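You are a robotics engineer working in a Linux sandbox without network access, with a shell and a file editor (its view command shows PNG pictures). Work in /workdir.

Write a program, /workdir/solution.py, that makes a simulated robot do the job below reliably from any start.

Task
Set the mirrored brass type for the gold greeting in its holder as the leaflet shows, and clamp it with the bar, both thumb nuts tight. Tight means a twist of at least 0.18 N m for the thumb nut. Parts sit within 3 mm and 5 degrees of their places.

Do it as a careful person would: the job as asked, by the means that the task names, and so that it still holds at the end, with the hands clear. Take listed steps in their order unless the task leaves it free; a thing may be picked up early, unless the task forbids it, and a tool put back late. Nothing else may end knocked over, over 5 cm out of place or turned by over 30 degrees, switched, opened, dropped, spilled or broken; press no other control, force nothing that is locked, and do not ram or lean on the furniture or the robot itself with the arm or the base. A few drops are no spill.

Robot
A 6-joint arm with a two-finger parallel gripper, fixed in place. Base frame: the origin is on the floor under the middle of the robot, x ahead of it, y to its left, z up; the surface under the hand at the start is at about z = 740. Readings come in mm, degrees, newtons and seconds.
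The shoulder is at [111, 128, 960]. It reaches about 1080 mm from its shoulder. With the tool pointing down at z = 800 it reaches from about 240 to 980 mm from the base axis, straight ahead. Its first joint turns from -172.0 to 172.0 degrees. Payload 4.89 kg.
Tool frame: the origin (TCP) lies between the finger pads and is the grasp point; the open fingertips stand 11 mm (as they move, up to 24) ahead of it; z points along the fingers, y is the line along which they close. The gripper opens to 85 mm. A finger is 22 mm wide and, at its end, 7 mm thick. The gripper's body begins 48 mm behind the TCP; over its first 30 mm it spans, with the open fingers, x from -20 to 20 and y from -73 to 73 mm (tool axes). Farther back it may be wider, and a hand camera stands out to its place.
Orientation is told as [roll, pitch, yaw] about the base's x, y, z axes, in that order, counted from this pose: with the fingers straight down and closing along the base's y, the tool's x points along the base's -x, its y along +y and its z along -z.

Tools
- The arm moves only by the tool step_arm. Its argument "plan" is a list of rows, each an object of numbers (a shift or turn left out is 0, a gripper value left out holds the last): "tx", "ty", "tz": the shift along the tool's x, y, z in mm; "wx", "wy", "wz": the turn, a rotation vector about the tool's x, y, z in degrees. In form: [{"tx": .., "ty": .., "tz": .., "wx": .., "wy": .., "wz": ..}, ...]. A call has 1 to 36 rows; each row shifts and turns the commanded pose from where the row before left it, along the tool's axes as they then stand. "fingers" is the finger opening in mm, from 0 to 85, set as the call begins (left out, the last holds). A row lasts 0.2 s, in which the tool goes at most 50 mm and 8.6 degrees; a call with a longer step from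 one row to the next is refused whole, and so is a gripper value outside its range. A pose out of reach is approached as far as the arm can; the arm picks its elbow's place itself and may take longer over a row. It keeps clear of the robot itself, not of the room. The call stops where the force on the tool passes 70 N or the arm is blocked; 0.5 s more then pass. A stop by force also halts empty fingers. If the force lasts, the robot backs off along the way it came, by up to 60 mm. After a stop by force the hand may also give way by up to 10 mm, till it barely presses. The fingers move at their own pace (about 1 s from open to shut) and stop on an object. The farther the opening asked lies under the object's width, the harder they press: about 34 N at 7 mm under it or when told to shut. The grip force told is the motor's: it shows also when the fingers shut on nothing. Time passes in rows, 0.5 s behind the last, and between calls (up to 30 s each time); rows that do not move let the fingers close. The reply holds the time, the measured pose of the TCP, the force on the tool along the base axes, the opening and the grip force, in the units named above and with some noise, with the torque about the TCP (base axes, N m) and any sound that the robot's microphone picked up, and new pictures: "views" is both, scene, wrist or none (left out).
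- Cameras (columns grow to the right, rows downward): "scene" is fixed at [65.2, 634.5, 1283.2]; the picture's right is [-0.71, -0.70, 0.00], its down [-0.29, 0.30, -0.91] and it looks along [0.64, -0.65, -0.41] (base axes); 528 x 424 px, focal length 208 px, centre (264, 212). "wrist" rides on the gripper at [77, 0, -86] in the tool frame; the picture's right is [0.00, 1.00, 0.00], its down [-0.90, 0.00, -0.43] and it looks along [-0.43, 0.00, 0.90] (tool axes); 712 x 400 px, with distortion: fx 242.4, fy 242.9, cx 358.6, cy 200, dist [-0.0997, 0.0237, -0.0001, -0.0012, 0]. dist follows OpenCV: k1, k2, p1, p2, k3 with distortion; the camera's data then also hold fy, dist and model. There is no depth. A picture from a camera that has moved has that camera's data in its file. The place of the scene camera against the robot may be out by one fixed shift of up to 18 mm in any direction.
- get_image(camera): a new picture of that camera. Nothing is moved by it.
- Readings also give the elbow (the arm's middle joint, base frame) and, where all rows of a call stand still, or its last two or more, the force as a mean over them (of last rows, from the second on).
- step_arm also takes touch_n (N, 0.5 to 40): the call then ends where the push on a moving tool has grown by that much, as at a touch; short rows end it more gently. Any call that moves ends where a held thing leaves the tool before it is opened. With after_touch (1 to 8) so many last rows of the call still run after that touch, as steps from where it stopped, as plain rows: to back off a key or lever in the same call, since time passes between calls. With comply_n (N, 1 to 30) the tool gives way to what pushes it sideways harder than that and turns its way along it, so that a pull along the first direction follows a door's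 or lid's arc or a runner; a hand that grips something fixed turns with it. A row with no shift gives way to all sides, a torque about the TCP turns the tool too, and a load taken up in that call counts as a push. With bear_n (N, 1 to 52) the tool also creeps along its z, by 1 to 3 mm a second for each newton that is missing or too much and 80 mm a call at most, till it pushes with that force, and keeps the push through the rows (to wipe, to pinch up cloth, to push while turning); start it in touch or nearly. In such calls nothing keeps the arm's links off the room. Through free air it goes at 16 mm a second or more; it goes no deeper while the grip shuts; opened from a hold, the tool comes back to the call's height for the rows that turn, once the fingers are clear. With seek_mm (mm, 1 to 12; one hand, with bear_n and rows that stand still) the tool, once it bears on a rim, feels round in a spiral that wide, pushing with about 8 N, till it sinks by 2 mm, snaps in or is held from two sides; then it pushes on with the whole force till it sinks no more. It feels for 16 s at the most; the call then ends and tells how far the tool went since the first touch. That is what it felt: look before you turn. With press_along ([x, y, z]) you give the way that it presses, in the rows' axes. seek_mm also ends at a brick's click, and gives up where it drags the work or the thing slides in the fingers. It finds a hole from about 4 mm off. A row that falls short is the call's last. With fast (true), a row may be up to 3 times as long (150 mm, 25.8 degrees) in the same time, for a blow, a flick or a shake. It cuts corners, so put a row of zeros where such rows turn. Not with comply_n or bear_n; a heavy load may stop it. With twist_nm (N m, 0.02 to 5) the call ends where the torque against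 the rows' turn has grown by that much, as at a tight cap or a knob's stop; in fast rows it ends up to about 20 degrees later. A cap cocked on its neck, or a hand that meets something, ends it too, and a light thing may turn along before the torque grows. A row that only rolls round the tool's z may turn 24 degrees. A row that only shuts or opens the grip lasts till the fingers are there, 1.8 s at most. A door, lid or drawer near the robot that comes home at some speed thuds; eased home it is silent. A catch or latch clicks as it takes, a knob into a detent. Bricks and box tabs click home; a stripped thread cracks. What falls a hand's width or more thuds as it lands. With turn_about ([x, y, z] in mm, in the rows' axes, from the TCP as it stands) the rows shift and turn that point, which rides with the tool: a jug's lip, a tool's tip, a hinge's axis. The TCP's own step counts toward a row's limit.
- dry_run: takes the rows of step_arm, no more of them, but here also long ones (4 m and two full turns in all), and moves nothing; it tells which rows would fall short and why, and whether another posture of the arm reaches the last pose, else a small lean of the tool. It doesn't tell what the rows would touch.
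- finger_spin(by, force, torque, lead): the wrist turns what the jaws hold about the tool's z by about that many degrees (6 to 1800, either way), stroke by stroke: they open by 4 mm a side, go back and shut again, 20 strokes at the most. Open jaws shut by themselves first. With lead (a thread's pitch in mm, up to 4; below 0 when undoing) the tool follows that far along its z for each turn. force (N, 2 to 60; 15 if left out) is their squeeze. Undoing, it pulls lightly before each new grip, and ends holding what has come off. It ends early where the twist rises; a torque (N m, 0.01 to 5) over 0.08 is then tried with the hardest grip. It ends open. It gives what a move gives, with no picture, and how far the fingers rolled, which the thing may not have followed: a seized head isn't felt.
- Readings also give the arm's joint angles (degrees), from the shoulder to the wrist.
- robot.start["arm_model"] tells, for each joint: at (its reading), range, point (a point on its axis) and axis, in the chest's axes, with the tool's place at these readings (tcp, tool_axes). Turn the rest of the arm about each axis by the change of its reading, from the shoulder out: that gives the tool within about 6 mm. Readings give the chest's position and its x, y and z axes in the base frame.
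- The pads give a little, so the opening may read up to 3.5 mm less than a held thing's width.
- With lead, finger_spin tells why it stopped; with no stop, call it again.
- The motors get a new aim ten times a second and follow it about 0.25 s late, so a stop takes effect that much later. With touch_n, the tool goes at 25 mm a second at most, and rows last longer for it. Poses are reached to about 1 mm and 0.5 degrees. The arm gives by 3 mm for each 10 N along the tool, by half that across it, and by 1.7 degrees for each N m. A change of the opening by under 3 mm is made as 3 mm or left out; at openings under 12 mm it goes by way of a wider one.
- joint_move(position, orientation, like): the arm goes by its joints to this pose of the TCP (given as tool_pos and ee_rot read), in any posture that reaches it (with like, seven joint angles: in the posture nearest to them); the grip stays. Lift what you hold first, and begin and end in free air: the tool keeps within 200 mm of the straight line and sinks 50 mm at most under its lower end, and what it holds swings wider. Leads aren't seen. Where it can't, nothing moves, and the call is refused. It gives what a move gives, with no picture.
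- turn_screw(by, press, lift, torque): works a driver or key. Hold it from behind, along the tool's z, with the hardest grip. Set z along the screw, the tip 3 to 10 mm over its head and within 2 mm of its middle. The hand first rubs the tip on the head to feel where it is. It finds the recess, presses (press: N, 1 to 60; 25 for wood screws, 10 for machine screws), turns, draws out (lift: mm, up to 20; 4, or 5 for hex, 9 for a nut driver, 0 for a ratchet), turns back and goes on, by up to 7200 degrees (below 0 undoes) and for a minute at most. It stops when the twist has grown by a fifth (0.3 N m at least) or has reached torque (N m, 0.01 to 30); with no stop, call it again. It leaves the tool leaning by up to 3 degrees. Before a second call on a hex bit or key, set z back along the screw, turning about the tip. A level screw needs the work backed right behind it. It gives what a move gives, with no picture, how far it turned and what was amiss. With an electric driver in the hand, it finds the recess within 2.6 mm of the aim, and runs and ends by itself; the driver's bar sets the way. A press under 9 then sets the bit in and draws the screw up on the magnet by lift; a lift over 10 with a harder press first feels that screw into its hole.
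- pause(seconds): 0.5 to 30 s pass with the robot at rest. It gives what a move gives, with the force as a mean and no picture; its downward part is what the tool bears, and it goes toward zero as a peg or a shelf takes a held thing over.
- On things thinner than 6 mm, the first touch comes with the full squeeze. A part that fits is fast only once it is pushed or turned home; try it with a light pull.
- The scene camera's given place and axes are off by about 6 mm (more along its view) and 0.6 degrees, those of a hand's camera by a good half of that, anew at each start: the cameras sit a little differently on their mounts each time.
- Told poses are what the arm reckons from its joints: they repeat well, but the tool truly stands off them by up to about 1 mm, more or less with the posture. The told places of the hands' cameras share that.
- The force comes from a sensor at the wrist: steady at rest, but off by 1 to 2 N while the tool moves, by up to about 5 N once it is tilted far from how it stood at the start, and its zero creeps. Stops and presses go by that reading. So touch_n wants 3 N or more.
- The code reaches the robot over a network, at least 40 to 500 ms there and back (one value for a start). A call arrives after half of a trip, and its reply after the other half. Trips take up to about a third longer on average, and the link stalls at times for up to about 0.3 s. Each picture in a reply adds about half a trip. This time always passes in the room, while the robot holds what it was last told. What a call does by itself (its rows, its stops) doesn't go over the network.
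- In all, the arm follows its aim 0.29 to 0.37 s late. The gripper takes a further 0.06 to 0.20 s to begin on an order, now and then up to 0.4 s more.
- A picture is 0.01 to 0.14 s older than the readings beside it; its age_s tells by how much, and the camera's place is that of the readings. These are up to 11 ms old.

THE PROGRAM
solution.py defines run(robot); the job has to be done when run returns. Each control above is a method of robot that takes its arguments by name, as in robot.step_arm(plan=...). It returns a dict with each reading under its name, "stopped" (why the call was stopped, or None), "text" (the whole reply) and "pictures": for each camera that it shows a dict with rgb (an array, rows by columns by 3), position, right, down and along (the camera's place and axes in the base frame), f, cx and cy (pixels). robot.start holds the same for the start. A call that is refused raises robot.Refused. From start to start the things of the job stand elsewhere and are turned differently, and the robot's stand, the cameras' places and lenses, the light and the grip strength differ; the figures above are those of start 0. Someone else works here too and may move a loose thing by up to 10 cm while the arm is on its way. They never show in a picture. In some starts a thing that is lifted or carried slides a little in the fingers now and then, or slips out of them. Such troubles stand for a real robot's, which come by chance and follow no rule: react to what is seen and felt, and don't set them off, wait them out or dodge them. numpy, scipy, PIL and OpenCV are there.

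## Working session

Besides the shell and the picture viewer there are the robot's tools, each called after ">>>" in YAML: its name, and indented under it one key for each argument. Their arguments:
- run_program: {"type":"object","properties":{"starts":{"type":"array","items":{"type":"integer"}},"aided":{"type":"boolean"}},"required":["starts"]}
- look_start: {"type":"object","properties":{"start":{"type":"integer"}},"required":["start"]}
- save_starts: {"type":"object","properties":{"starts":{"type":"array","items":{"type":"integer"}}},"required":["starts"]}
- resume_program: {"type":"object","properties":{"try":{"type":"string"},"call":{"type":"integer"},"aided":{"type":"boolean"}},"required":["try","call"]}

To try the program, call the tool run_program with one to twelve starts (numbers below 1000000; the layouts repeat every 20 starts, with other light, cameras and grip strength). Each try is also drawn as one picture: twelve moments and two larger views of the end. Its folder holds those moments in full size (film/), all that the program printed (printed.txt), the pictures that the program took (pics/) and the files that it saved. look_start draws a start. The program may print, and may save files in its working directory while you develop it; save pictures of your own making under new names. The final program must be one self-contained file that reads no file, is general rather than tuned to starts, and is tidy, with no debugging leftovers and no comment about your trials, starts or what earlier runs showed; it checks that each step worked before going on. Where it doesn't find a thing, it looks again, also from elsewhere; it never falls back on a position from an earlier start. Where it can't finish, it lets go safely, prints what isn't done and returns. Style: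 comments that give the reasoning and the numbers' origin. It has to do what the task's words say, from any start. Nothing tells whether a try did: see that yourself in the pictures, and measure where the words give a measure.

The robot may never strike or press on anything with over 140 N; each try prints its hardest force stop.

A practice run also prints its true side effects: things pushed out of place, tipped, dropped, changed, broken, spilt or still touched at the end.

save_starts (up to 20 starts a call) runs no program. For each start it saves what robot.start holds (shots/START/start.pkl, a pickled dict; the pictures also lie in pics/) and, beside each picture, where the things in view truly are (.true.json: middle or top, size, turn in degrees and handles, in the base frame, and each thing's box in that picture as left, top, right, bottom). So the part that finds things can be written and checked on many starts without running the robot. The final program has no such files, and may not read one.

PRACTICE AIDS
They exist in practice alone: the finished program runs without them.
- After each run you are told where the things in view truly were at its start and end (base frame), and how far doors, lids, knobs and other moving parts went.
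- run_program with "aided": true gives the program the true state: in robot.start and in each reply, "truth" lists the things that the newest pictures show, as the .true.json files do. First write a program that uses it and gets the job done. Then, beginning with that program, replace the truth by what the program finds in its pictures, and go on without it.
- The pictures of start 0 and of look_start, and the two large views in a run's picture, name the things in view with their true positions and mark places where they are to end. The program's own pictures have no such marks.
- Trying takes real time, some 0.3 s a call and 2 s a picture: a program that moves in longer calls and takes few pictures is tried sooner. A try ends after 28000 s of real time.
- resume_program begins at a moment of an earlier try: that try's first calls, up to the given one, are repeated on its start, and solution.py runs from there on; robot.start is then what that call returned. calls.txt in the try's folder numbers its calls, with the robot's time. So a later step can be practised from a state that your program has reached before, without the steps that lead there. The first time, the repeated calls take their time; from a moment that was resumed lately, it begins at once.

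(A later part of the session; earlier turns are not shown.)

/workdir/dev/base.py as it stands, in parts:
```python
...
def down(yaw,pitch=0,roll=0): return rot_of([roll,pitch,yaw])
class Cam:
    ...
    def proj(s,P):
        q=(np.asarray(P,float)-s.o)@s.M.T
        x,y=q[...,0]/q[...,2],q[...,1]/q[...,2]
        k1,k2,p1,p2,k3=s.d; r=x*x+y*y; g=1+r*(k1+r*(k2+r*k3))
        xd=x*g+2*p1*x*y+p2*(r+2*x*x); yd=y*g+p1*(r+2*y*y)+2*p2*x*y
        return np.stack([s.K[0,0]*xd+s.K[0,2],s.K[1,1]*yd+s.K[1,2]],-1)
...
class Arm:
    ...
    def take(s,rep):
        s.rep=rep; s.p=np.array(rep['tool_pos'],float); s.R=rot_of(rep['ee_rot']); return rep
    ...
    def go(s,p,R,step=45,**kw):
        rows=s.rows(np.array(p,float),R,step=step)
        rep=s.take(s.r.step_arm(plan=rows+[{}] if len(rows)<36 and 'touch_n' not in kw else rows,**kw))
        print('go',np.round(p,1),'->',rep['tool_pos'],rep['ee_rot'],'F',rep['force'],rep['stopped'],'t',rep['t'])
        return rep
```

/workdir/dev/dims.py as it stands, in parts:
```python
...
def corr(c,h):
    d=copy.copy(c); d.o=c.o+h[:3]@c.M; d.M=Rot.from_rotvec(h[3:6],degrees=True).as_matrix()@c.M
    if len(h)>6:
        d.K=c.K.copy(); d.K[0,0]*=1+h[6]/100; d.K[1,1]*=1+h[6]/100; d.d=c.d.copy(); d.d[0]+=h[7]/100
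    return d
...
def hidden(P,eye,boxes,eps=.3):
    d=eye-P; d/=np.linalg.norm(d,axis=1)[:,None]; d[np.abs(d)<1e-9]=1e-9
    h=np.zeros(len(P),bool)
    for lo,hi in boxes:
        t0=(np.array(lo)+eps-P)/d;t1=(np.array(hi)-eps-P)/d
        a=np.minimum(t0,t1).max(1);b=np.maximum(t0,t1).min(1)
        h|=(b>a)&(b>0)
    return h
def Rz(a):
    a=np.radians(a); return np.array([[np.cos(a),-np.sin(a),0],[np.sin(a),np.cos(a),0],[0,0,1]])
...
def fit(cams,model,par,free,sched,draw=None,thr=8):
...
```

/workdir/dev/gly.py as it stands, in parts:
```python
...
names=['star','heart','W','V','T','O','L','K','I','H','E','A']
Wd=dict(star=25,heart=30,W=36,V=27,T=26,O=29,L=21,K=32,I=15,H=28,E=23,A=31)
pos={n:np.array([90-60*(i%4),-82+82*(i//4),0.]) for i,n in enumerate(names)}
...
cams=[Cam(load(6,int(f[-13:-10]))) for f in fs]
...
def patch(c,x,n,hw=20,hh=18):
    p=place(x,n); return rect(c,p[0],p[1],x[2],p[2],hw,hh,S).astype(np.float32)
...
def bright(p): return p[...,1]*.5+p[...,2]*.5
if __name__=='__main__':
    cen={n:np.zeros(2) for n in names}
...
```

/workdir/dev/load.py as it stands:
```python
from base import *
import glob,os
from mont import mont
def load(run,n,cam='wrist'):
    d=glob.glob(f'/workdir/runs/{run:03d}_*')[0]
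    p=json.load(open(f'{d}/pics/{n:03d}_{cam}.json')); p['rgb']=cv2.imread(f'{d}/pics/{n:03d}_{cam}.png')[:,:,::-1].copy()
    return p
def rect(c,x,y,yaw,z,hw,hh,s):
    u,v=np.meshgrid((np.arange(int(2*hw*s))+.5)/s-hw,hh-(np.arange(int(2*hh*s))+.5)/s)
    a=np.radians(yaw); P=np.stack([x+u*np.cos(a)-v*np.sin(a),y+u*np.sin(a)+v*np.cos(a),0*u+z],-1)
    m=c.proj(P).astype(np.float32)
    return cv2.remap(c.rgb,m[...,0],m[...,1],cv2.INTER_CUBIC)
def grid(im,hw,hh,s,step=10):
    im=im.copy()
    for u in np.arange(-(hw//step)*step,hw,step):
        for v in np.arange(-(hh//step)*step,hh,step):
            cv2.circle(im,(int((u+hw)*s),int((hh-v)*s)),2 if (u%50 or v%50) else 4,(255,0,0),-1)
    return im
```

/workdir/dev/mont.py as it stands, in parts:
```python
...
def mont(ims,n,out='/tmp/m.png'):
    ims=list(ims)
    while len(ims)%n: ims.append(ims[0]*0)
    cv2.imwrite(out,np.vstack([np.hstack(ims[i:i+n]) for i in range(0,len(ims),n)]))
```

View /tmp/m.png

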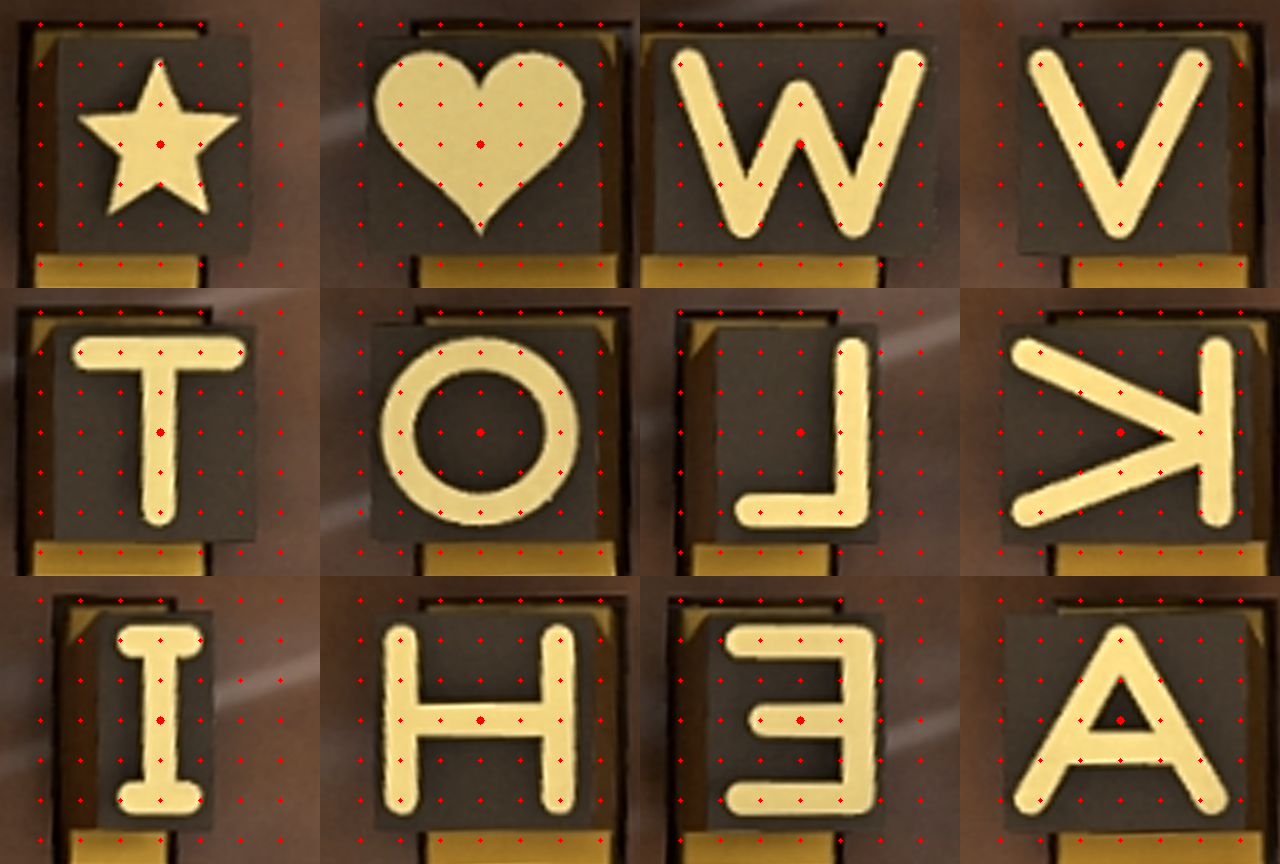

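```bash
cd /workdir/dev && cat > gly2.py <<'EOF'
from gly import *
x=np.load('x6.npy')
def outline(n,p):
    w=Wd[n]; a=w/2-p['m']; b=p['b']; r=p['r']
    def heart():
        t=np.linspace(0,2*np.pi,200); X=np.sin(t)**3; Y=13*np.cos(t)-5*np.cos(2*t)-2*np.cos(3*t)-np.cos(4*t)
        return np.c_[X*p['hx'],p['h0_']+(Y+17)/28.92*p['hy']]
    t=np.linspace(0,2*np.pi,73)
    st=dict(W=[[(-a,b),(-p['w1'],-b),(0,p['w2']),(p['w1'],-b),(a,b)]],V=[[(-a,b),(0,-b),(a,b)]],T=[[(-a,b),(a,b)],[(0,b),(0,-b)]],
      O=[np.c_[a*np.cos(t),b*np.sin(t)]],L=[[(a,b),(a,-b),(-a,-b)]],K=[[(a,b),(a,-b)],[(-a,b),(a,p['k1'])],[(-a,-b),(p['k2'],p['k3'])]],
      I=[[(-a,b),(a,b)],[(-a,-b),(a,-b)],[(0,b),(0,-b)]],H=[[(a,b),(a,-b)],[(-a,b),(-a,-b)],[(-a,0),(a,0)]],
      E=[[(-a,b),(a,b),(a,-b),(-a,-b)],[(a,0),(p['e1'],0)]],A=[[(-a,-b),(0,b),(a,-b)],[(-p['a1'],p['a2']),(p['a1'],p['a2'])]])
    u,v=np.meshgrid((np.arange(40*S)+.5)/S-20,18-(np.arange(36*S)+.5)/S); Q=np.stack([u,v],-1)
    if n in st:
        d=np.full(u.shape,99.)
        for l in st[n]:
            l=np.array(l,float)
            for A,B in zip(l[:-1],l[1:]):
                s=np.clip((Q-A)@(B-A)/((B-A)@(B-A)),0,1); d=np.minimum(d,np.linalg.norm(Q-A-s[...,None]*(B-A),axis=-1))
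        m=np.clip((r-d)*S+.5,0,1)
    else:
        k=np.arange(10); rr=np.where(k%2,p['s2'],p['s1'])
        poly=heart() if n=='heart' else np.c_[rr*np.sin(k*np.pi/5),rr*np.cos(k*np.pi/5)]
        big=np.zeros((36*S*4,40*S*4),np.uint8); cv2.fillPoly(big,[np.round(np.c_[(poly[:,0]+20)*S*4-.5,(18-poly[:,1])*S*4-.5]*16).astype(np.int32)],255,cv2.LINE_AA,4)
        m=cv2.resize(big,u.shape[::-1],interpolation=cv2.INTER_AREA)/255.
    return cv2.GaussianBlur(m,(0,0),2.2)
ob={}
for n in names:
    i=names.index(n); k=(i//4)*2+(i%4)//2
    b=bright(patch(corr(cams[k],x[4:]),x,n)); ob[n]=b
p=dict(m=4.1,b=9.8,r=2.1,hx=13,h0_=-12,hy=24,w1=6.8,w2=6,k1=-2,k2=8,k3=-1,e1=-4.5,a1=7,a2=-3.4,s1=11,s2=4.7)
use=dict(star=['s1','s2'],heart=['hx','h0_','hy'],W=['w1','w2'],K=['k1','k2','k3'],E=['e1'],A=['a2'])
for n in names:
    ks=use.get(n,[])+([] if n in('star','heart') else ['m','b','r'])
    M=cv2.dilate((outline(n,p)>.5).astype(np.uint8),np.ones((13,13)))>0
    def res(z):
        q=dict(p); q.update(zip(ks,z[2:])); m=outline(n,q); m=cv2.warpAffine(m,np.array([[1,0,(z[0]-1)*S],[0,1,(z[1]-1)*S]]),m.shape[::-1])
        A=np.c_[m[M],np.ones(M.sum())]; return A@np.linalg.lstsq(A,ob[n][M],rcond=None)[0]-ob[n][M]
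    s=least_squares(res,[1,1]+[p[k] for k in ks],diff_step=.02,max_nfev=12)
    print(n,(s.x[:2]-1).round(2),dict(zip(ks,s.x[2:].round(2).tolist())),np.std(s.fun).round(1))
EOF
python3 gly2.py
```

```text
star [-0.16 -0.01] {'s1': 11.05, 's2': 4.84} 10.4
heart [-0.06 -0.61] {'hx': 12.98, 'h0_': -12.47, 'hy': 23.4} 6.5
W [-0.1  -0.03] {'w1': 6.89, 'w2': 5.95, 'm': 4.17, 'b': 9.84, 'r': 2.0} 9.8
V [-0.09 -0.  ] {'m': 4.19, 'b': 9.8, 'r': 2.02} 9.0
T [-0.11 -0.06] {'m': 4.19, 'b': 9.78, 'r': 2.03} 8.7
O [-0.03 -0.05] {'m': 4.2, 'b': 9.75, 'r': 2.02} 8.4
L [0.19 0.05] {'m': 4.17, 'b': 9.77, 'r': 2.04} 10.4
K [0.25 0.1 ] {'k1': -0.96, 'k2': 42.23, 'k3': 10.28, 'm': 4.17, 'b': 9.78, 'r': 2.0} 13.3
I [-0.   -0.06] {'m': 4.19, 'b': 9.79, 'r': 2.01} 9.1
H [-0.02 -0.03] {'m': 4.17, 'b': 9.83, 'r': 2.04} 10.2
E [0.01 0.03] {'e1': -4.35, 'm': 4.17, 'b': 9.8, 'r': 2.03} 9.4
A [0.11 0.01] {'a2': -3.5, 'm': 4.21, 'b': 9.82, 'r': 2.01} 9.2
```

```bash
cd /workdir/dev && cat > dims2.py <<'EOF'
from dims import *
import gly2_out as G
EOF
python3 - <<'EOF'
import re
s=open('/workdir/dev/gly2.py').read()
s=s[:s.index('ob={}')]
s+='''
p=dict(m=4.2,b=9.8,r=2.03,hx=13,h0_=-11.9,hy=23.5,w1=6.9,w2=5.95,k1=-1,k2=11.8,k3=-1,e1=-4.35,a1=7,a2=-3.5,s1=11.05,s2=4.84)
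from scipy.ndimage import gaussian_filter1d
GL={}
for n in names:
    m=cv2.resize(outline(n,p),None,fx=4,fy=4,interpolation=cv2.INTER_CUBIC)
    cs,_=cv2.findContours((m>.5).astype(np.uint8),cv2.RETR_LIST,cv2.CHAIN_APPROX_NONE)
    P=[];T=[]
    for c in cs:
        c=gaussian_filter1d(c[:,0].astype(float),4,axis=0,mode='wrap'); q=np.c_[(c[:,0]+.5)/32-20,18-(c[:,1]+.5)/32,0*c[:,0]]
        t=np.roll(q,-3,0)-np.roll(q,3,0); t/=np.linalg.norm(t,axis=1)[:,None]
        P.append(q[::70]);T.append(t[::70])
    GL[n]=(np.vstack(P),np.vstack(T))
pickle.dump(GL,open('GL.pkl','wb'))
'''
open('/workdir/dev/gly3.py','w').write(s)
EOF
python3 gly3.py
cat > dims2.py <<'EOF'
from dims import *
from gly import names,Wd,pos
GL=pickle.load(open('GL.pkl','rb'))
def board(p,eye):
    o=np.array([p['bx'],p['by'],p['bz']]);R=Rz(p['byaw']); e=(eye-o)@R
    E=[(GL[n][0]+pos[n],GL[n][1]) for n in names if n!='L']
    B=[(pos[n]+(-Wd[n]/2,-14,-30),pos[n]+(Wd[n]/2,14,-2)) for n in names if n!='L']
    P=np.vstack([a for a,b in E]);T=np.vstack([b for a,b in E]); d=e-P
    return P@R.T+o,T@R.T,~hidden(P,e,B)&(d[:,2]>.5*np.linalg.norm(d,axis=1))
if __name__=='__main__':
    cams=[Cam(load(5,n)) for n in (11,30,39,43,47)]+[Cam(load(3,n)) for n in (3,5,6,7)]
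    par=pickle.load(open('holder7.pkl','rb')); par.update(bx=570,by=-28.5,bz=779,byaw=-92)
    fr=['bx','by','bz','byaw']+[f'h{i}' for i in range(6)]
    par=fit(cams,board,par,fr,[(4,fr[:4]),(3,None),(2,None),(2,None),(1.5,None)],thr=25)
    cams=[Cam(load(5,n)) for n in (3,7,11,15,18,22,26)]+[Cam(load(3,n)) for n in (3,5,6,8)]
    par.update(L=125,W=52,t=12,hw=19.5,hd=16,ch=20,sx=105,xi=66,yi=43.3,xo=72,yo=49.3,dv=1.5)
    fr='x y yaw L W t xi xo yi yo hw dv hd sx cr ch sr sh'.split()
    par=fit(cams,holder,par,fr,[(3,fr[:3]),(2.5,None),(2,None),(2,None),(1.5,None)],draw=[1,3,5,6])
    pickle.dump(par,open('cal7.pkl','wb'))
EOF
python3 dims2.py
cat > r.py <<'EOF'
from dims import *
par=pickle.load(open('cal7.pkl','rb')); h=np.array([par[f'h{i}'] for i in range(8)])
# vertical cuts through the holder
def cut(c,o,ex,ey,u0,u1,v0,v1,s):
    u,v=np.meshgrid(u0+(np.arange(int((u1-u0)*s))+.5)/s,v1-(np.arange(int((v1-v0)*s))+.5)/s)
    m=c.proj(o+u[...,None]*ex+v[...,None]*ey).astype(np.float32)
    im=cv2.convertScaleAbs(cv2.remap(c.rgb,m[...,0],m[...,1],cv2.INTER_CUBIC)[:,:,::-1],alpha=1.6)
    for a in np.arange(np.ceil(u0/2)*2,u1,2):
        for b in np.arange(np.ceil(v0/2)*2,v1,2): cv2.circle(im,(int((a-u0)*s),int((v1-b)*s)),1 if (a%10 or b%10) else 3,(0,0,255),-1)
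    return im
R=Rz(par['yaw']); o=np.array([par['x'],par['y'],740]); Z=np.array([0,0,1.])
if __name__=='__main__':
  c=corr(Cam(load(5,22)),h); c2=corr(Cam(load(5,7)),h);c3=corr(Cam(load(5,39)),h)
  mont([cut(c,o-72*R[:,0],R[:,1],Z,-60,60,0,30,10),cut(c,o-105*R[:,0],R[:,1],Z,-60,60,10,45,10),cut(c3,np.array([735,-14,761.]),Rz(-4)[:,0],Rz(-4)[:,1],-60,60,-25,25,10)],1)
EOF
python3 r.py
```

```text
4 1362 med 0.278
3 1384 med 0.131
2 1385 med 0.124
2 1385 med 0.126
1.5 1385 med 0.125
{'bx': 570.51, 'by': -29.36, 'bz': 780.08, 'byaw': -92.14, 'h0': -1.46, 'h1': -0.83, 'h2': -6.65, 'h3': -0.23, 'h4': -0.32, 'h5': 0.01}
3 3321 med 0.566
2.5 3312 med 0.352
2 3302 med 0.3
2 3306 med 0.3
1.5 3251 med 0.276
{'x': 613.05, 'y': -283.01, 'yaw': 22.7, 'L': 124.75, 'W': 51.49, 't': 12.18, 'xi': 65.45, 'xo': 71.21, 'yi': 43.19, 'yo': 49.25, 'hw': 21.17, 'dv': 1.33, 'hd': 17.03, 'sx': 105.19, 'cr': 7.96, 'ch': 19.97, 'sr': 2.89, 'sh': 39.79}
```

View /tmp/m.png

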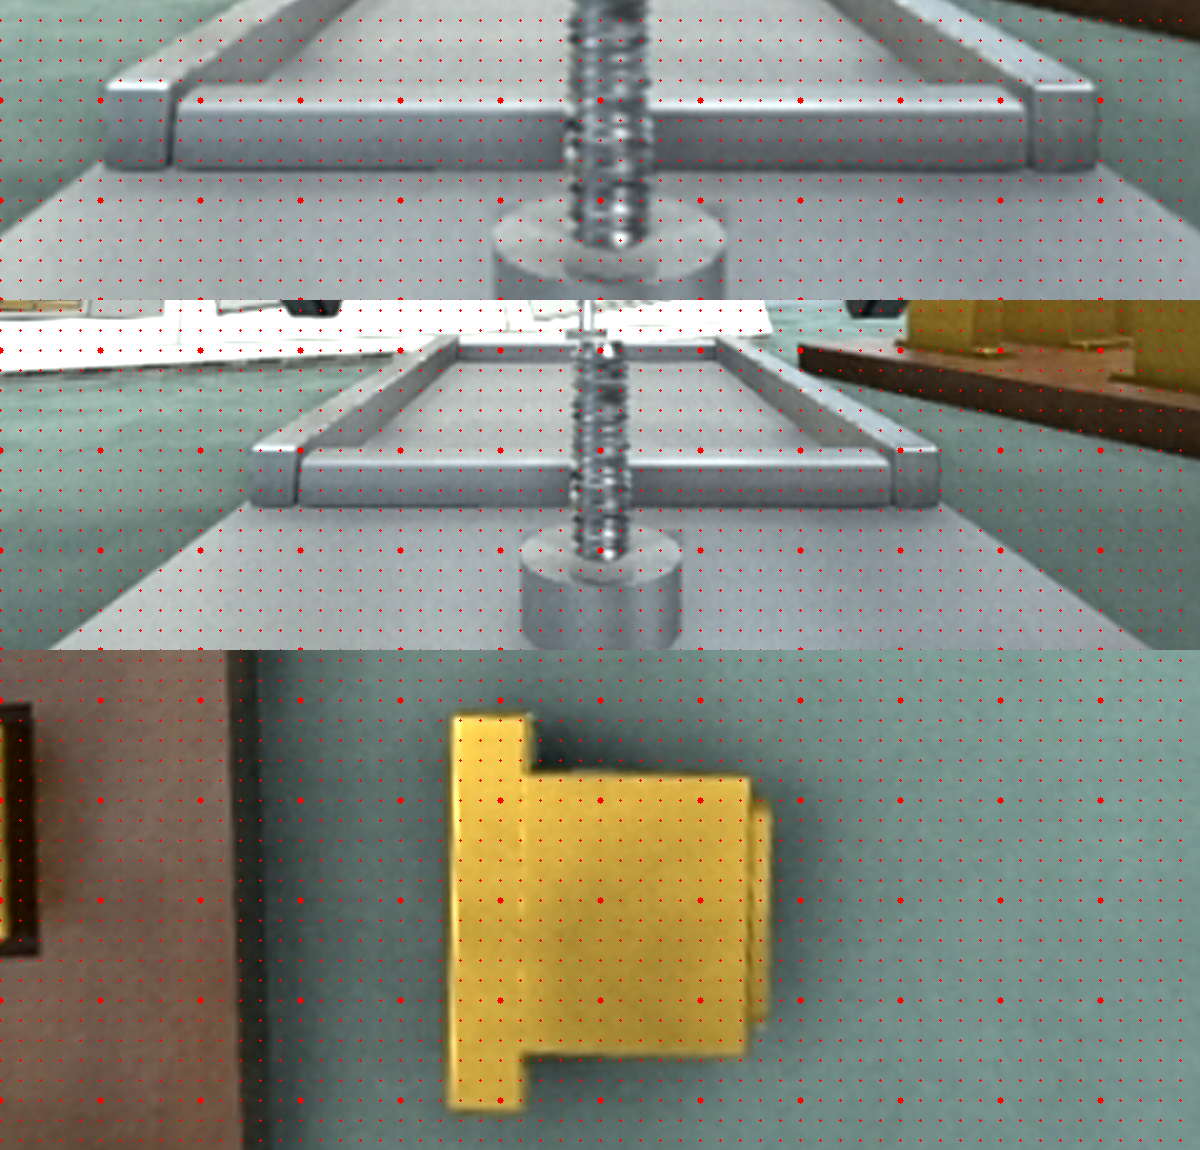

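```bash
cd /workdir/dev && cat > ex5.py <<'EOF'
def run(robot):
    a=Arm(robot)
    def raw(rows,tag='',**kw):
        r=a.take(robot.step_arm(plan=rows,**kw)); print(tag,r['tool_pos'],r['ee_rot'],'F',r['force'],r['finger_gap'],r['gripper_force'],r['stopped'],r['t']); return r
    a.go([450,-250,850],down(0))
    for i in range(3): raw([{}],'still')
    raw([{}]*6,'still6')
    for i in range(4): raw([dict(ty=.3)],'+y.3')
    for i in range(4): raw([dict(ty=-.3)],'-y.3')
    for i in range(3): raw([dict(tx=-1)],'+x1')
    for i in range(3): raw([dict(tx=1),{},{}],'-x1')
    for i in range(3): raw([dict(wz=.2)],'wz.2')
    for i in range(2): raw([dict(tz=5)],'tz5')
    for i in range(2): raw([dict(tz=-5)],'tz-5')
    for g in (85,60,40,28,15,0):
        a.go([450,-250,772],down(0),fingers=g)
        raw([{}]*4)
        r=raw([dict(tz=1.5)]*20,f'touch{g}',touch_n=4)
        if g==28: print(r['text'])
        raw([{}]*2,'rest')
        raw([dict(tz=-1)],'up1')
    a.go([450,-250,800],down(0))
    print(robot.dry_run(plan=[dict(tx=-600)])['text'])
    print(robot.dry_run(plan=[dict(tx=-600)]).keys())
EOF
cat base.py ex5.py > ../solution.py
```

```text
(no output)
```

>>> run_program:
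  starts: [7]
  aided: true

```text
start 7: the program ran to its end; ended at 69 s after 59 calls; force stops 0; side effects: none; picture: runs/007_start7/film.png
truly, at the start (base frame, mm): type holder middle [613.0, -282.0, 760.0], turned 23.0 degrees; brass star block middle [485.0, -115.0, 763.0], turned -92.0 degrees; letter w block middle [489.0, 5.0, 763.0], turned -92.0 degrees; letter i block middle [649.0, -121.0, 763.0], turned -92.0 degrees; letter t block middle [567.0, -118.0, 763.0], turned -92.0 degrees; letter h block middle [651.0, -61.0, 763.0], turned -92.0 degrees; letter l block middle [735.0, -14.0, 750.0], turned -4.0 degrees; letter o block middle [569.0, -58.0, 763.0], turned -92.0 degrees; letter v block middle [491.0, 65.0, 763.0], turned -92.0 degrees; letter e block middle [653.0, -1.0, 763.0], turned -92.0 degrees; brass heart block middle [487.0, -55.0, 763.0], turned -92.0 degrees; clamp bar middle [626.0, -519.0, 764.0], turned -6.0 degrees; thumb nut middle [614.0, -605.0, 755.0], turned -45.0 degrees; thumb nut middle [556.0, -575.0, 755.0], turned -64.0 degrees; type board middle [570.0, -28.0, 746.0], turned -92.0 degrees; letter k block middle [573.0, 62.0, 763.0], turned -92.0 degrees
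truly, at the end (base frame, mm): type holder middle [613.0, -282.0, 760.0], turned 23.0 degrees; brass star block middle [485.0, -115.0, 763.0], turned -92.0 degrees; letter w block middle [489.0, 5.0, 763.0], turned -92.0 degrees; letter i block middle [649.0, -121.0, 763.0], turned -92.0 degrees; letter t block middle [567.0, -118.0, 763.0], turned -92.0 degrees; letter o block middle [569.0, -58.0, 763.0], turned -92.0 degrees; letter e block middle [653.0, -1.0, 763.0], turned -92.0 degrees; brass heart block middle [487.0, -55.0, 763.0], turned -92.0 degrees; clamp bar middle [626.0, -519.0, 764.0], turned -6.0 degrees; thumb nut middle [614.0, -605.0, 755.0], turned -45.0 degrees; thumb nut middle [556.0, -575.0, 755.0], turned -64.0 degrees; type board middle [570.0, -28.0, 746.0], turned -92.0 degrees; letter k block middle [573.0, 62.0, 763.0], turned -92.0 degrees; clamp board middle [623.0, -549.0, 749.0], turned -96.0 degrees; letter a block middle [655.0, 59.0, 763.0], turned -92.0 degrees; leaflet middle [872.0, -316.0, 873.0], turned -89.0 degrees
9.6, -249.8, 771.4] [0.1, 0.0, 0.4] F [-0.2, -0.1, -0.6] 28.4 0.1 None 51.1
touch28 [449.8, -250.3, 764.1] [0.1, 0.0, 0.4] F [-0.7, -0.3, -0.1] 28.4 0.0 stopped in row 7: the force on the tool changed by as much as was asked; the commanded pose now lies on the row's line, as far along as the tool got 53.1
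t: 53.1
tool_pos: [449.8, -250.3, 764.1]
ee_rot: [0.1, 0.0, 0.4]
force: [-0.7, -0.3, -0.1]
moment: [0.05, -0.09, 0.02]
finger_gap: 28.4
gripper_force: 0.0
joint angles: [-49.6, 22.3, 0.0, 129.9, 152.1, 89.9, -49.9]
elbow: [170.1, -117.9, 1353.1]
joints allow a turn about the tool's z of: [220.0, -120.0]
chest position: [0.0, -0.1, 960.2]
chest axes: [[1.0, 0.0, 0.0], [0.0, 1.0, 0.0], [0.0, 0.0, 1.0]]
stopped in row 7: the force on the tool changed by as much as was asked; the commanded pose now lies on the row's line, as far along as the tool got
rest [449.8, -250.4, 764.0] [0.1, 0.0, 0.4] F [-0.6, -0.4, 0.0] 28.4 0.0 None 54.2
up1 [449.7, -250.5, 765.0] [0.1, 0.0, 0.4] F [-0.3, -0.2, 0.2] 28.4 0.2 None 55.0
go [ 450 -250  772] -> [450.0, -249.0, 771.4] [0.1, 0.0, -0.1] F [-0.2, 0.0, -0.4] None t 56.1
 [450.0, -249.0, 771.4] [0.1, 0.0, -0.1] F [-0.4, 0.0, -0.6] 15.2 0.2 None 57.5
touch15 [450.3, -249.4, 764.4] [0.1, 0.0, -0.1] F [-0.3, 0.2, 0.4] 15.2 0.1 stopped in row 7: the force on the tool changed by as much as was asked; the commanded pose now lies on the row's line, as far along as the tool got 59.5
rest [450.3, -249.4, 764.4] [0.1, 0.0, -0.1] F [-0.3, 0.1, 0.4] 15.2 0.1 None 60.6
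up1 [450.2, -249.0, 765.6] [0.1, 0.0, -0.1] F [-0.2, 0.1, 0.2] 15.2 0.1 None 61.5
go [ 450 -250  772] -> [449.8, -250.6, 771.9] [-0.3, -0.2, -0.1] F [-0.4, 0.0, -0.6] None t 62.5
 [449.8, -250.6, 771.8] [-0.3, -0.2, -0.1] F [-0.1, 0.0, -0.5] 0.0 31.1 None 63.9
touch0 [449.8, -250.9, 764.2] [-0.3, -0.2, -0.1] F [0.0, -0.1, 0.1] 0.0 31.3 stopped in row 8: the force on the tool changed by as much as was asked; the commanded pose now lies on the row's line, as far along as the tool got 66.0
rest [449.8, -251.0, 764.2] [-0.3, -0.2, -0.1] F [0.2, 0.0, 0.2] 0.0 31.0 None 67.1
up1 [450.3, -250.8, 765.4] [-0.3, -0.2, -0.1] F [0.0, 0.2, 0.5] 0.0 30.9 None 68.0
go [ 450 -250  800] -> [449.4, -250.0, 800.1] [0.2, 0.1, -0.1] F [-0.3, -0.3, -0.3] None t 69.2
would fall short: row 1 (row 1: joint 3 at its end (1 is at the shoulder); short by 101.0 mm and 0.0 degrees; no clear posture reaches the last pose from here)
dict_keys(['stopped', 'text', 'would fall short', 'truth', 'pictures'])
```

```bash
cd /workdir && cat runs/007_start7/printed.txt | head -32
```

```text
go [ 450 -250  850] -> [449.7, -249.8, 849.6] [0.0, 0.0, -0.1] F [0.0, 0.3, 0.2] None t 2.0
still [449.8, -249.8, 849.7] [-0.1, 0.0, -0.1] F [0.2, 0.5, -0.2] 85.2 0.1 None 2.9
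still [449.8, -249.8, 849.7] [-0.1, 0.0, -0.1] F [0.0, 0.3, 0.3] 85.2 0.1 None 3.7
still [449.8, -249.8, 849.7] [-0.1, 0.0, -0.1] F [0.0, 0.3, 0.2] 85.2 0.1 None 4.6
still6 [449.8, -249.8, 849.7] [-0.1, 0.0, -0.1] F [0.2, 0.5, 0.1] 85.2 0.1 None 6.4
+y.3 [449.8, -249.8, 849.7] [-0.1, 0.0, -0.1] F [0.0, 0.3, 0.0] 85.2 0.1 None 7.3
+y.3 [449.8, -249.8, 849.7] [-0.1, 0.0, -0.1] F [0.1, 0.3, 0.2] 85.2 0.0 None 8.1
+y.3 [449.8, -249.8, 849.7] [-0.1, 0.0, -0.1] F [0.1, 0.4, 0.2] 85.2 0.1 None 9.0
+y.3 [450.1, -248.5, 849.8] [-0.1, 0.0, -0.1] F [-0.1, -0.1, 0.0] 85.2 0.0 None 9.8
-y.3 [450.2, -248.6, 849.8] [-0.1, 0.0, -0.1] F [0.2, -0.1, -0.2] 85.2 0.1 None 10.7
-y.3 [449.9, -250.1, 849.9] [-0.1, 0.0, -0.1] F [0.3, 0.1, 0.2] 85.2 0.1 None 11.6
-y.3 [449.9, -250.0, 849.9] [-0.1, 0.0, -0.1] F [0.1, 0.1, 0.3] 85.2 0.0 None 12.4
-y.3 [449.9, -250.0, 849.9] [-0.1, 0.0, -0.1] F [0.1, 0.2, 0.4] 85.2 0.1 None 13.3
+x1 [451.3, -250.3, 849.8] [-0.1, 0.0, -0.1] F [0.0, 0.1, 0.3] 85.2 0.1 None 14.1
+x1 [452.1, -249.8, 849.9] [-0.1, 0.0, -0.1] F [-0.1, 0.0, 0.3] 85.2 0.0 None 14.9
+x1 [453.4, -250.1, 849.9] [-0.1, 0.0, -0.1] F [-0.4, 0.7, -0.1] 85.2 0.0 None 15.8
-x1 [452.0, -249.9, 849.8] [-0.1, 0.0, -0.1] F [-0.3, 0.1, 0.1] 85.2 0.1 None 17.1
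-x1 [451.1, -250.2, 849.7] [-0.1, 0.0, -0.1] F [-0.2, 0.4, 0.2] 85.2 0.0 None 18.4
-x1 [449.7, -249.8, 850.0] [-0.1, 0.0, -0.1] F [-0.2, 0.1, 0.1] 85.2 0.0 None 19.6
wz.2 [449.7, -249.8, 849.9] [-0.1, 0.0, -0.1] F [0.1, 0.0, 0.1] 85.2 0.1 None 20.5
wz.2 [449.7, -249.8, 850.0] [-0.1, 0.0, -0.1] F [-0.3, 0.1, 0.2] 85.2 0.0 None 21.3
wz.2 [449.7, -249.8, 850.0] [-0.1, 0.0, -0.6] F [-0.1, 0.1, 0.2] 85.2 0.0 None 22.2
tz5 [449.9, -250.0, 845.2] [-0.1, 0.0, -0.6] F [-0.1, -0.1, 0.4] 85.2 0.1 None 23.1
tz5 [449.9, -249.9, 839.9] [-0.1, 0.0, -0.6] F [-0.1, 0.1, 0.5] 85.2 0.1 None 23.9
tz-5 [449.8, -250.1, 845.2] [-0.1, -0.1, -0.6] F [-0.3, 0.8, -0.3] 85.2 0.1 None 24.8
tz-5 [449.5, -249.8, 849.7] [-0.1, 0.0, -0.6] F [-0.1, 0.3, -0.3] 85.2 0.0 None 25.6
go [ 450 -250  772] -> [450.2, -250.3, 772.0] [-0.1, 0.0, -0.1] F [-0.4, 0.2, 0.4] None t 27.0
 [450.2, -250.3, 772.0] [-0.1, 0.0, -0.1] F [-0.5, 0.2, 0.3] 85.2 0.0 None 28.5
touch85 [450.0, -250.2, 750.9] [-0.1, 0.0, -0.1] F [0.0, -0.2, 0.4] 85.2 0.0 stopped in row 16: the force on the tool changed by as much as was asked; the commanded pose now lies on the row's line, as far along as the tool got 32.3
rest [450.1, -250.2, 751.0] [-0.1, 0.0, -0.1] F [-0.8, 0.2, 0.4] 85.2 0.5 None 33.4
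up1 [450.2, -250.7, 752.2] [-0.1, 0.0, -0.1] F [-0.3, 0.1, 0.2] 85.2 0.1 None 34.2
go [ 450 -250  772] -> [450.6, -249.0, 772.0] [0.1, 0.0, -0.1] F [-0.4, -0.1, -0.3] None t 35.2
```

```bash
cd /workdir/dev && cat > ex6.py <<'EOF'
def run(robot):
    a=Arm(robot)
    S=dict(p=a.p.copy(),R=a.R.copy()); log=[]
    def to(pts,tag,**kw):
        rows=[]
        for p in pts:
            p=np.array(p,float); rows+=a.rows(p,down(0),S['p'],S['R']); S['p']=p; S['R']=down(0)
        r=a.take(robot.step_arm(plan=rows,**kw))
        log.append((tag,S['p'].copy(),a.p.copy(),r['ee_rot'],r['joint angles'],r['t']))
    P=np.array([700,0,850.]); Y=np.array([0,1.,0]); X=np.array([1.,0,0]); Z=np.array([0,0,1.])
    to([P],'init')
    for i in list(range(1,16))+list(range(14,-16,-1)): to([P+Y*.2*i],'yramp')
    to([P],'init')
    for i in list(range(1,11))+list(range(9,-11,-1)): to([P+X*.2*i],'xramp')
    rng=np.random.default_rng(0)
    for d in (3,10):
        for s in (1,-1):
            for k in range(5):
                Q=P+rng.uniform(-2,2,3); to([Q+Y*s*d],'pre'); to([Q],f'from y{s*d}')
    for k in range(10):
        Q=P+rng.uniform(-2,2,3); to([Q+Z*15],'pre'); to([Q+Z*(15-1.5*i) for i in range(1,11)],'zdown')
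    for k in range(10):
        Q=P+rng.uniform(-2,2,3); to([Q+Y*v for v in (3,-2.5,2,-1.6,1.2,-.9,.6,-.4,.2,0)],'dither')
    for k in range(10):
        Q=P+rng.uniform(-2,2,3); to([Q+Y*v for v in np.arange(5,-.1,-.5)],'slow')
    pickle.dump(log,open('log.pkl','wb'))
EOF
cat base.py ex6.py > ../solution.py
```

```text
(no output)
```

>>> run_program:
  starts: [7]
  aided: true

```text
start 7: the program ran to its end; ended at 192 s after 157 calls; force stops 0; side effects: none; picture: runs/008_start7/film.png
truly, at the start (base frame, mm): type holder middle [613.0, -282.0, 760.0], turned 23.0 degrees; brass star block middle [485.0, -115.0, 763.0], turned -92.0 degrees; letter w block middle [489.0, 5.0, 763.0], turned -92.0 degrees; letter i block middle [649.0, -121.0, 763.0], turned -92.0 degrees; letter t block middle [567.0, -118.0, 763.0], turned -92.0 degrees; letter h block middle [651.0, -61.0, 763.0], turned -92.0 degrees; letter l block middle [735.0, -14.0, 750.0], turned -4.0 degrees; letter o block middle [569.0, -58.0, 763.0], turned -92.0 degrees; letter v block middle [491.0, 65.0, 763.0], turned -92.0 degrees; letter e block middle [653.0, -1.0, 763.0], turned -92.0 degrees; brass heart block middle [487.0, -55.0, 763.0], turned -92.0 degrees; clamp bar middle [626.0, -519.0, 764.0], turned -6.0 degrees; thumb nut middle [614.0, -605.0, 755.0], turned -45.0 degrees; thumb nut middle [556.0, -575.0, 755.0], turned -64.0 degrees; type board middle [570.0, -28.0, 746.0], turned -92.0 degrees; letter k block middle [573.0, 62.0, 763.0], turned -92.0 degrees
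truly, at the end (base frame, mm): type holder middle [613.0, -282.0, 760.0], turned 23.0 degrees; brass star block middle [485.0, -115.0, 763.0], turned -92.0 degrees; letter w block middle [489.0, 5.0, 763.0], turned -92.0 degrees; letter i block middle [649.0, -121.0, 763.0], turned -92.0 degrees; letter t block middle [567.0, -118.0, 763.0], turned -92.0 degrees; letter h block middle [651.0, -61.0, 763.0], turned -92.0 degrees; letter l block middle [735.0, -14.0, 750.0], turned -4.0 degrees; letter o block middle [569.0, -58.0, 763.0], turned -92.0 degrees; letter v block middle [491.0, 65.0, 763.0], turned -92.0 degrees; letter e block middle [653.0, -1.0, 763.0], turned -92.0 degrees; brass heart block middle [487.0, -55.0, 763.0], turned -92.0 degrees; clamp bar middle [626.0, -519.0, 764.0], turned -6.0 degrees; thumb nut middle [614.0, -605.0, 755.0], turned -45.0 degrees; thumb nut middle [556.0, -575.0, 755.0], turned -64.0 degrees; letter a block middle [655.0, 59.0, 763.0], turned -92.0 degrees; letter k block middle [573.0, 62.0, 763.0], turned -92.0 degrees
```

```bash
cd /workdir && python3 -c "
import pickle,numpy as np,glob
np.set_printoptions(precision=1,suppress=True,linewidth=200)
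L=pickle.load(open(glob.glob('runs/008*/**/log.pkl',recursive=True)[0],'rb'))
for tag in dict.fromkeys(l[0] for l in L):
    R=[l for l in L if l[0]==tag]; print(tag)
    if 'ramp' in tag:
        k=1 if tag[0]=='y' else 0
        print(' cmd',np.array([l[1][k] for l in R])-(700 if k==0 else 0)); print(' got',np.array([l[2][k] for l in R])-(700 if k==0 else 0)); print(' z',np.array([l[2][2]-850 for l in R]));print(' yaw',np.array([l[3][2] for l in R]))
    else:
        for k in range(3): print(' e%d'%k,np.array([l[2][k]-l[1][k] for l in R]))
"
```

```text
init
 e0 [0.3 0.2]
 e1 [ 0.  -0.4]
 e2 [0.1 0.3]
yramp
 cmd [ 0.2  0.4  0.6  0.8  1.   1.2  1.4  1.6  1.8  2.   2.2  2.4  2.6  2.8  3.   2.8  2.6  2.4  2.2  2.   1.8  1.6  1.4  1.2  1.   0.8  0.6  0.4  0.2  0.  -0.2 -0.4 -0.6 -0.8 -1.  -1.2 -1.4 -1.6 -1.8
 -2.  -2.2 -2.4 -2.6 -2.8 -3. ]
 got [-0.3 -0.3 -0.3  0.5  0.4  1.   1.   1.   1.   1.9  1.9  1.9  1.9  1.9  3.2  3.2  1.8  1.8  1.8  1.8  1.8  1.8  0.9  0.9  0.9  0.9  0.4  0.4 -0.5 -0.5 -0.5 -0.5 -0.5 -0.5 -1.3 -1.6 -1.6 -1.6 -1.6
 -2.6 -2.5 -2.5 -2.5 -2.5 -2.5]
 z [0.  0.  0.  0.1 0.1 0.  0.1 0.1 0.  0.3 0.2 0.3 0.2 0.3 0.1 0.2 0.2 0.2 0.2 0.2 0.2 0.2 0.2 0.3 0.3 0.3 0.2 0.1 0.3 0.4 0.4 0.4 0.4 0.4 0.1 0.5 0.3 0.4 0.4 0.1 0.2 0.2 0.2 0.2 0.2]
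 yaw [-0.1 -0.1 -0.1 -0.1 -0.1 -0.1 -0.1 -0.1 -0.1 -0.1 -0.1 -0.1 -0.1 -0.1 -0.1 -0.1 -0.1 -0.1 -0.1 -0.1 -0.1 -0.1 -0.1 -0.1 -0.1 -0.1 -0.1 -0.1 -0.1 -0.1 -0.1 -0.1 -0.1 -0.1 -0.1 -0.1 -0.1 -0.1 -0.1
 -0.1 -0.1 -0.1 -0.1 -0.1 -0.1]
xramp
 cmd [ 0.2  0.4  0.6  0.8  1.   1.2  1.4  1.6  1.8  2.   1.8  1.6  1.4  1.2  1.   0.8  0.6  0.4  0.2  0.  -0.2 -0.4 -0.6 -0.8 -1.  -1.2 -1.4 -1.6 -1.8 -2. ]
 got [ 0.2  0.2  0.2  1.1  1.2  1.2  1.8  1.8  1.8  2.5  2.5  1.8  1.8  1.8  1.8  1.8  1.3  0.5  0.5  0.5  0.5  0.5  0.5 -0.5 -0.6 -1.  -1.1 -1.1 -1.7 -1.7]
 z [ 0.3  0.3  0.3 -0.1  0.   0.   0.2  0.3  0.3  0.   0.1  0.2  0.1  0.1  0.1  0.1  0.2  0.3  0.2  0.2  0.2  0.2  0.2  0.2  0.1  0.2  0.1  0.1  0.5  0.4]
 yaw [-0.1 -0.1 -0.1 -0.1 -0.1 -0.1 -0.1 -0.1 -0.1 -0.1 -0.1 -0.1 -0.1 -0.1 -0.1 -0.1 -0.1 -0.1 -0.1 -0.1 -0.1 -0.1 -0.1 -0.1 -0.1 -0.1 -0.1 -0.1 -0.1 -0.1]
pre
 e0 [-0.2  0.1 -0.2  0.2 -0.3  0.5  0.1  0.2 -0.3  0.4 -0.4  0.7  0.4  0.4 -0.2  0.3  0.3  0.6  0.2  0.   0.9 -0.   0.1  0.3  0.  -0.3  0.2 -0.1  0.2  0.6]
 e1 [-0.2 -0.4 -0.2 -0.8 -0.3 -0.2 -0.9 -0.7 -0.  -0.1 -0.4 -0.4  0.1 -0.6 -0.2 -0.4 -0.4 -0.5 -0.8 -0.3 -0.5 -0.9 -0.4 -0.6  0.1  0.  -0.2 -0.  -0.5 -0.3]
 e2 [-0.1  0.   0.6  0.8  0.3  0.  -0.1 -0.1  0.6 -0.1 -0.1  0.4 -0.1  0.1  0.1  0.2  1.1  0.2  0.1  0.3  0.6  0.7  0.3  0.8  0.6  0.1  0.2  0.3 -0.1  0.1]
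from y3
 e0 [0.5 0.2 0.5 0.3 0.5]
 e1 [-0.2  0.2 -0.5 -0.1 -0.5]
 e2 [-0.1  0.4  0.7  0.5  0.3]
from y-3
 e0 [-0.   0.1 -0.3 -0.1  0.2]
 e1 [-0.9 -0.1 -0.5 -0.6 -0.6]
 e2 [-0.1 -0.1  0.1  0.6 -0. ]
from y10
 e0 [0.5 0.2 0.2 0.1 0.3]
 e1 [-0.2 -0.4 -0.3 -0.4  0. ]
 e2 [-0.1  0.3 -0.1  0.3  0.1]
from y-10
 e0 [ 0.4  0.5 -0.3  0.3  0.2]
 e1 [-0.3 -0.  -0.3 -0.5  0.2]
 e2 [0.3 0.8 0.3 0.2 0.6]
zdown
 e0 [ 0.8  0.3  0.3  0.3  0.2 -0.1  0.1  0.1  0.2  0.2]
 e1 [-0.4 -0.4 -0.6 -0.5  0.1 -0.2  0.1  0.4 -0.6  0.1]
 e2 [-0.3  0.1  0.6  0.2  1.   0.4  0.3  0.4  0.3  0.2]
dither
 e0 [-0.   0.   0.1  0.2  0.3  0.   0.  -0.1  0.2  0.5]
 e1 [-0.2 -0.2  0.4 -0.7  0.4  0.1 -0.4 -0.2 -0.6 -0.1]
 e2 [0.5 0.3 0.8 0.9 0.4 0.4 0.8 0.1 0.8 0.7]
slow
 e0 [ 0.3  0.4 -0.3 -0.5  0.1 -0.5 -0.   0.4  0.2  0.7]
 e1 [-0.2 -0.3  0.3 -0.2  0.4  0.1  0.1 -0.3 -0.3 -0.3]
 e2 [-0.1  0.9  0.3  0.9  0.6  0.2  0.6 -0.1  0.7  0.6]
```

```bash
cd /workdir && ls runs/006_start6/film; python3 -c "
import cv2
im=cv2.imread('runs/005_start7/film.png'); print(im.shape); h=im.shape[0]; cv2.imwrite('/tmp/m.png',im[int(h*.55):])"
```

```text
00_0s.png
01_5s.png
02_11s.png
03_17s.png
04_24s.png
05_29s.png
06_37s.png
07_44s.png
08_50s.png
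09_56s.png
10_63s.png
11_67s.png
(1000, 1280, 3)
```

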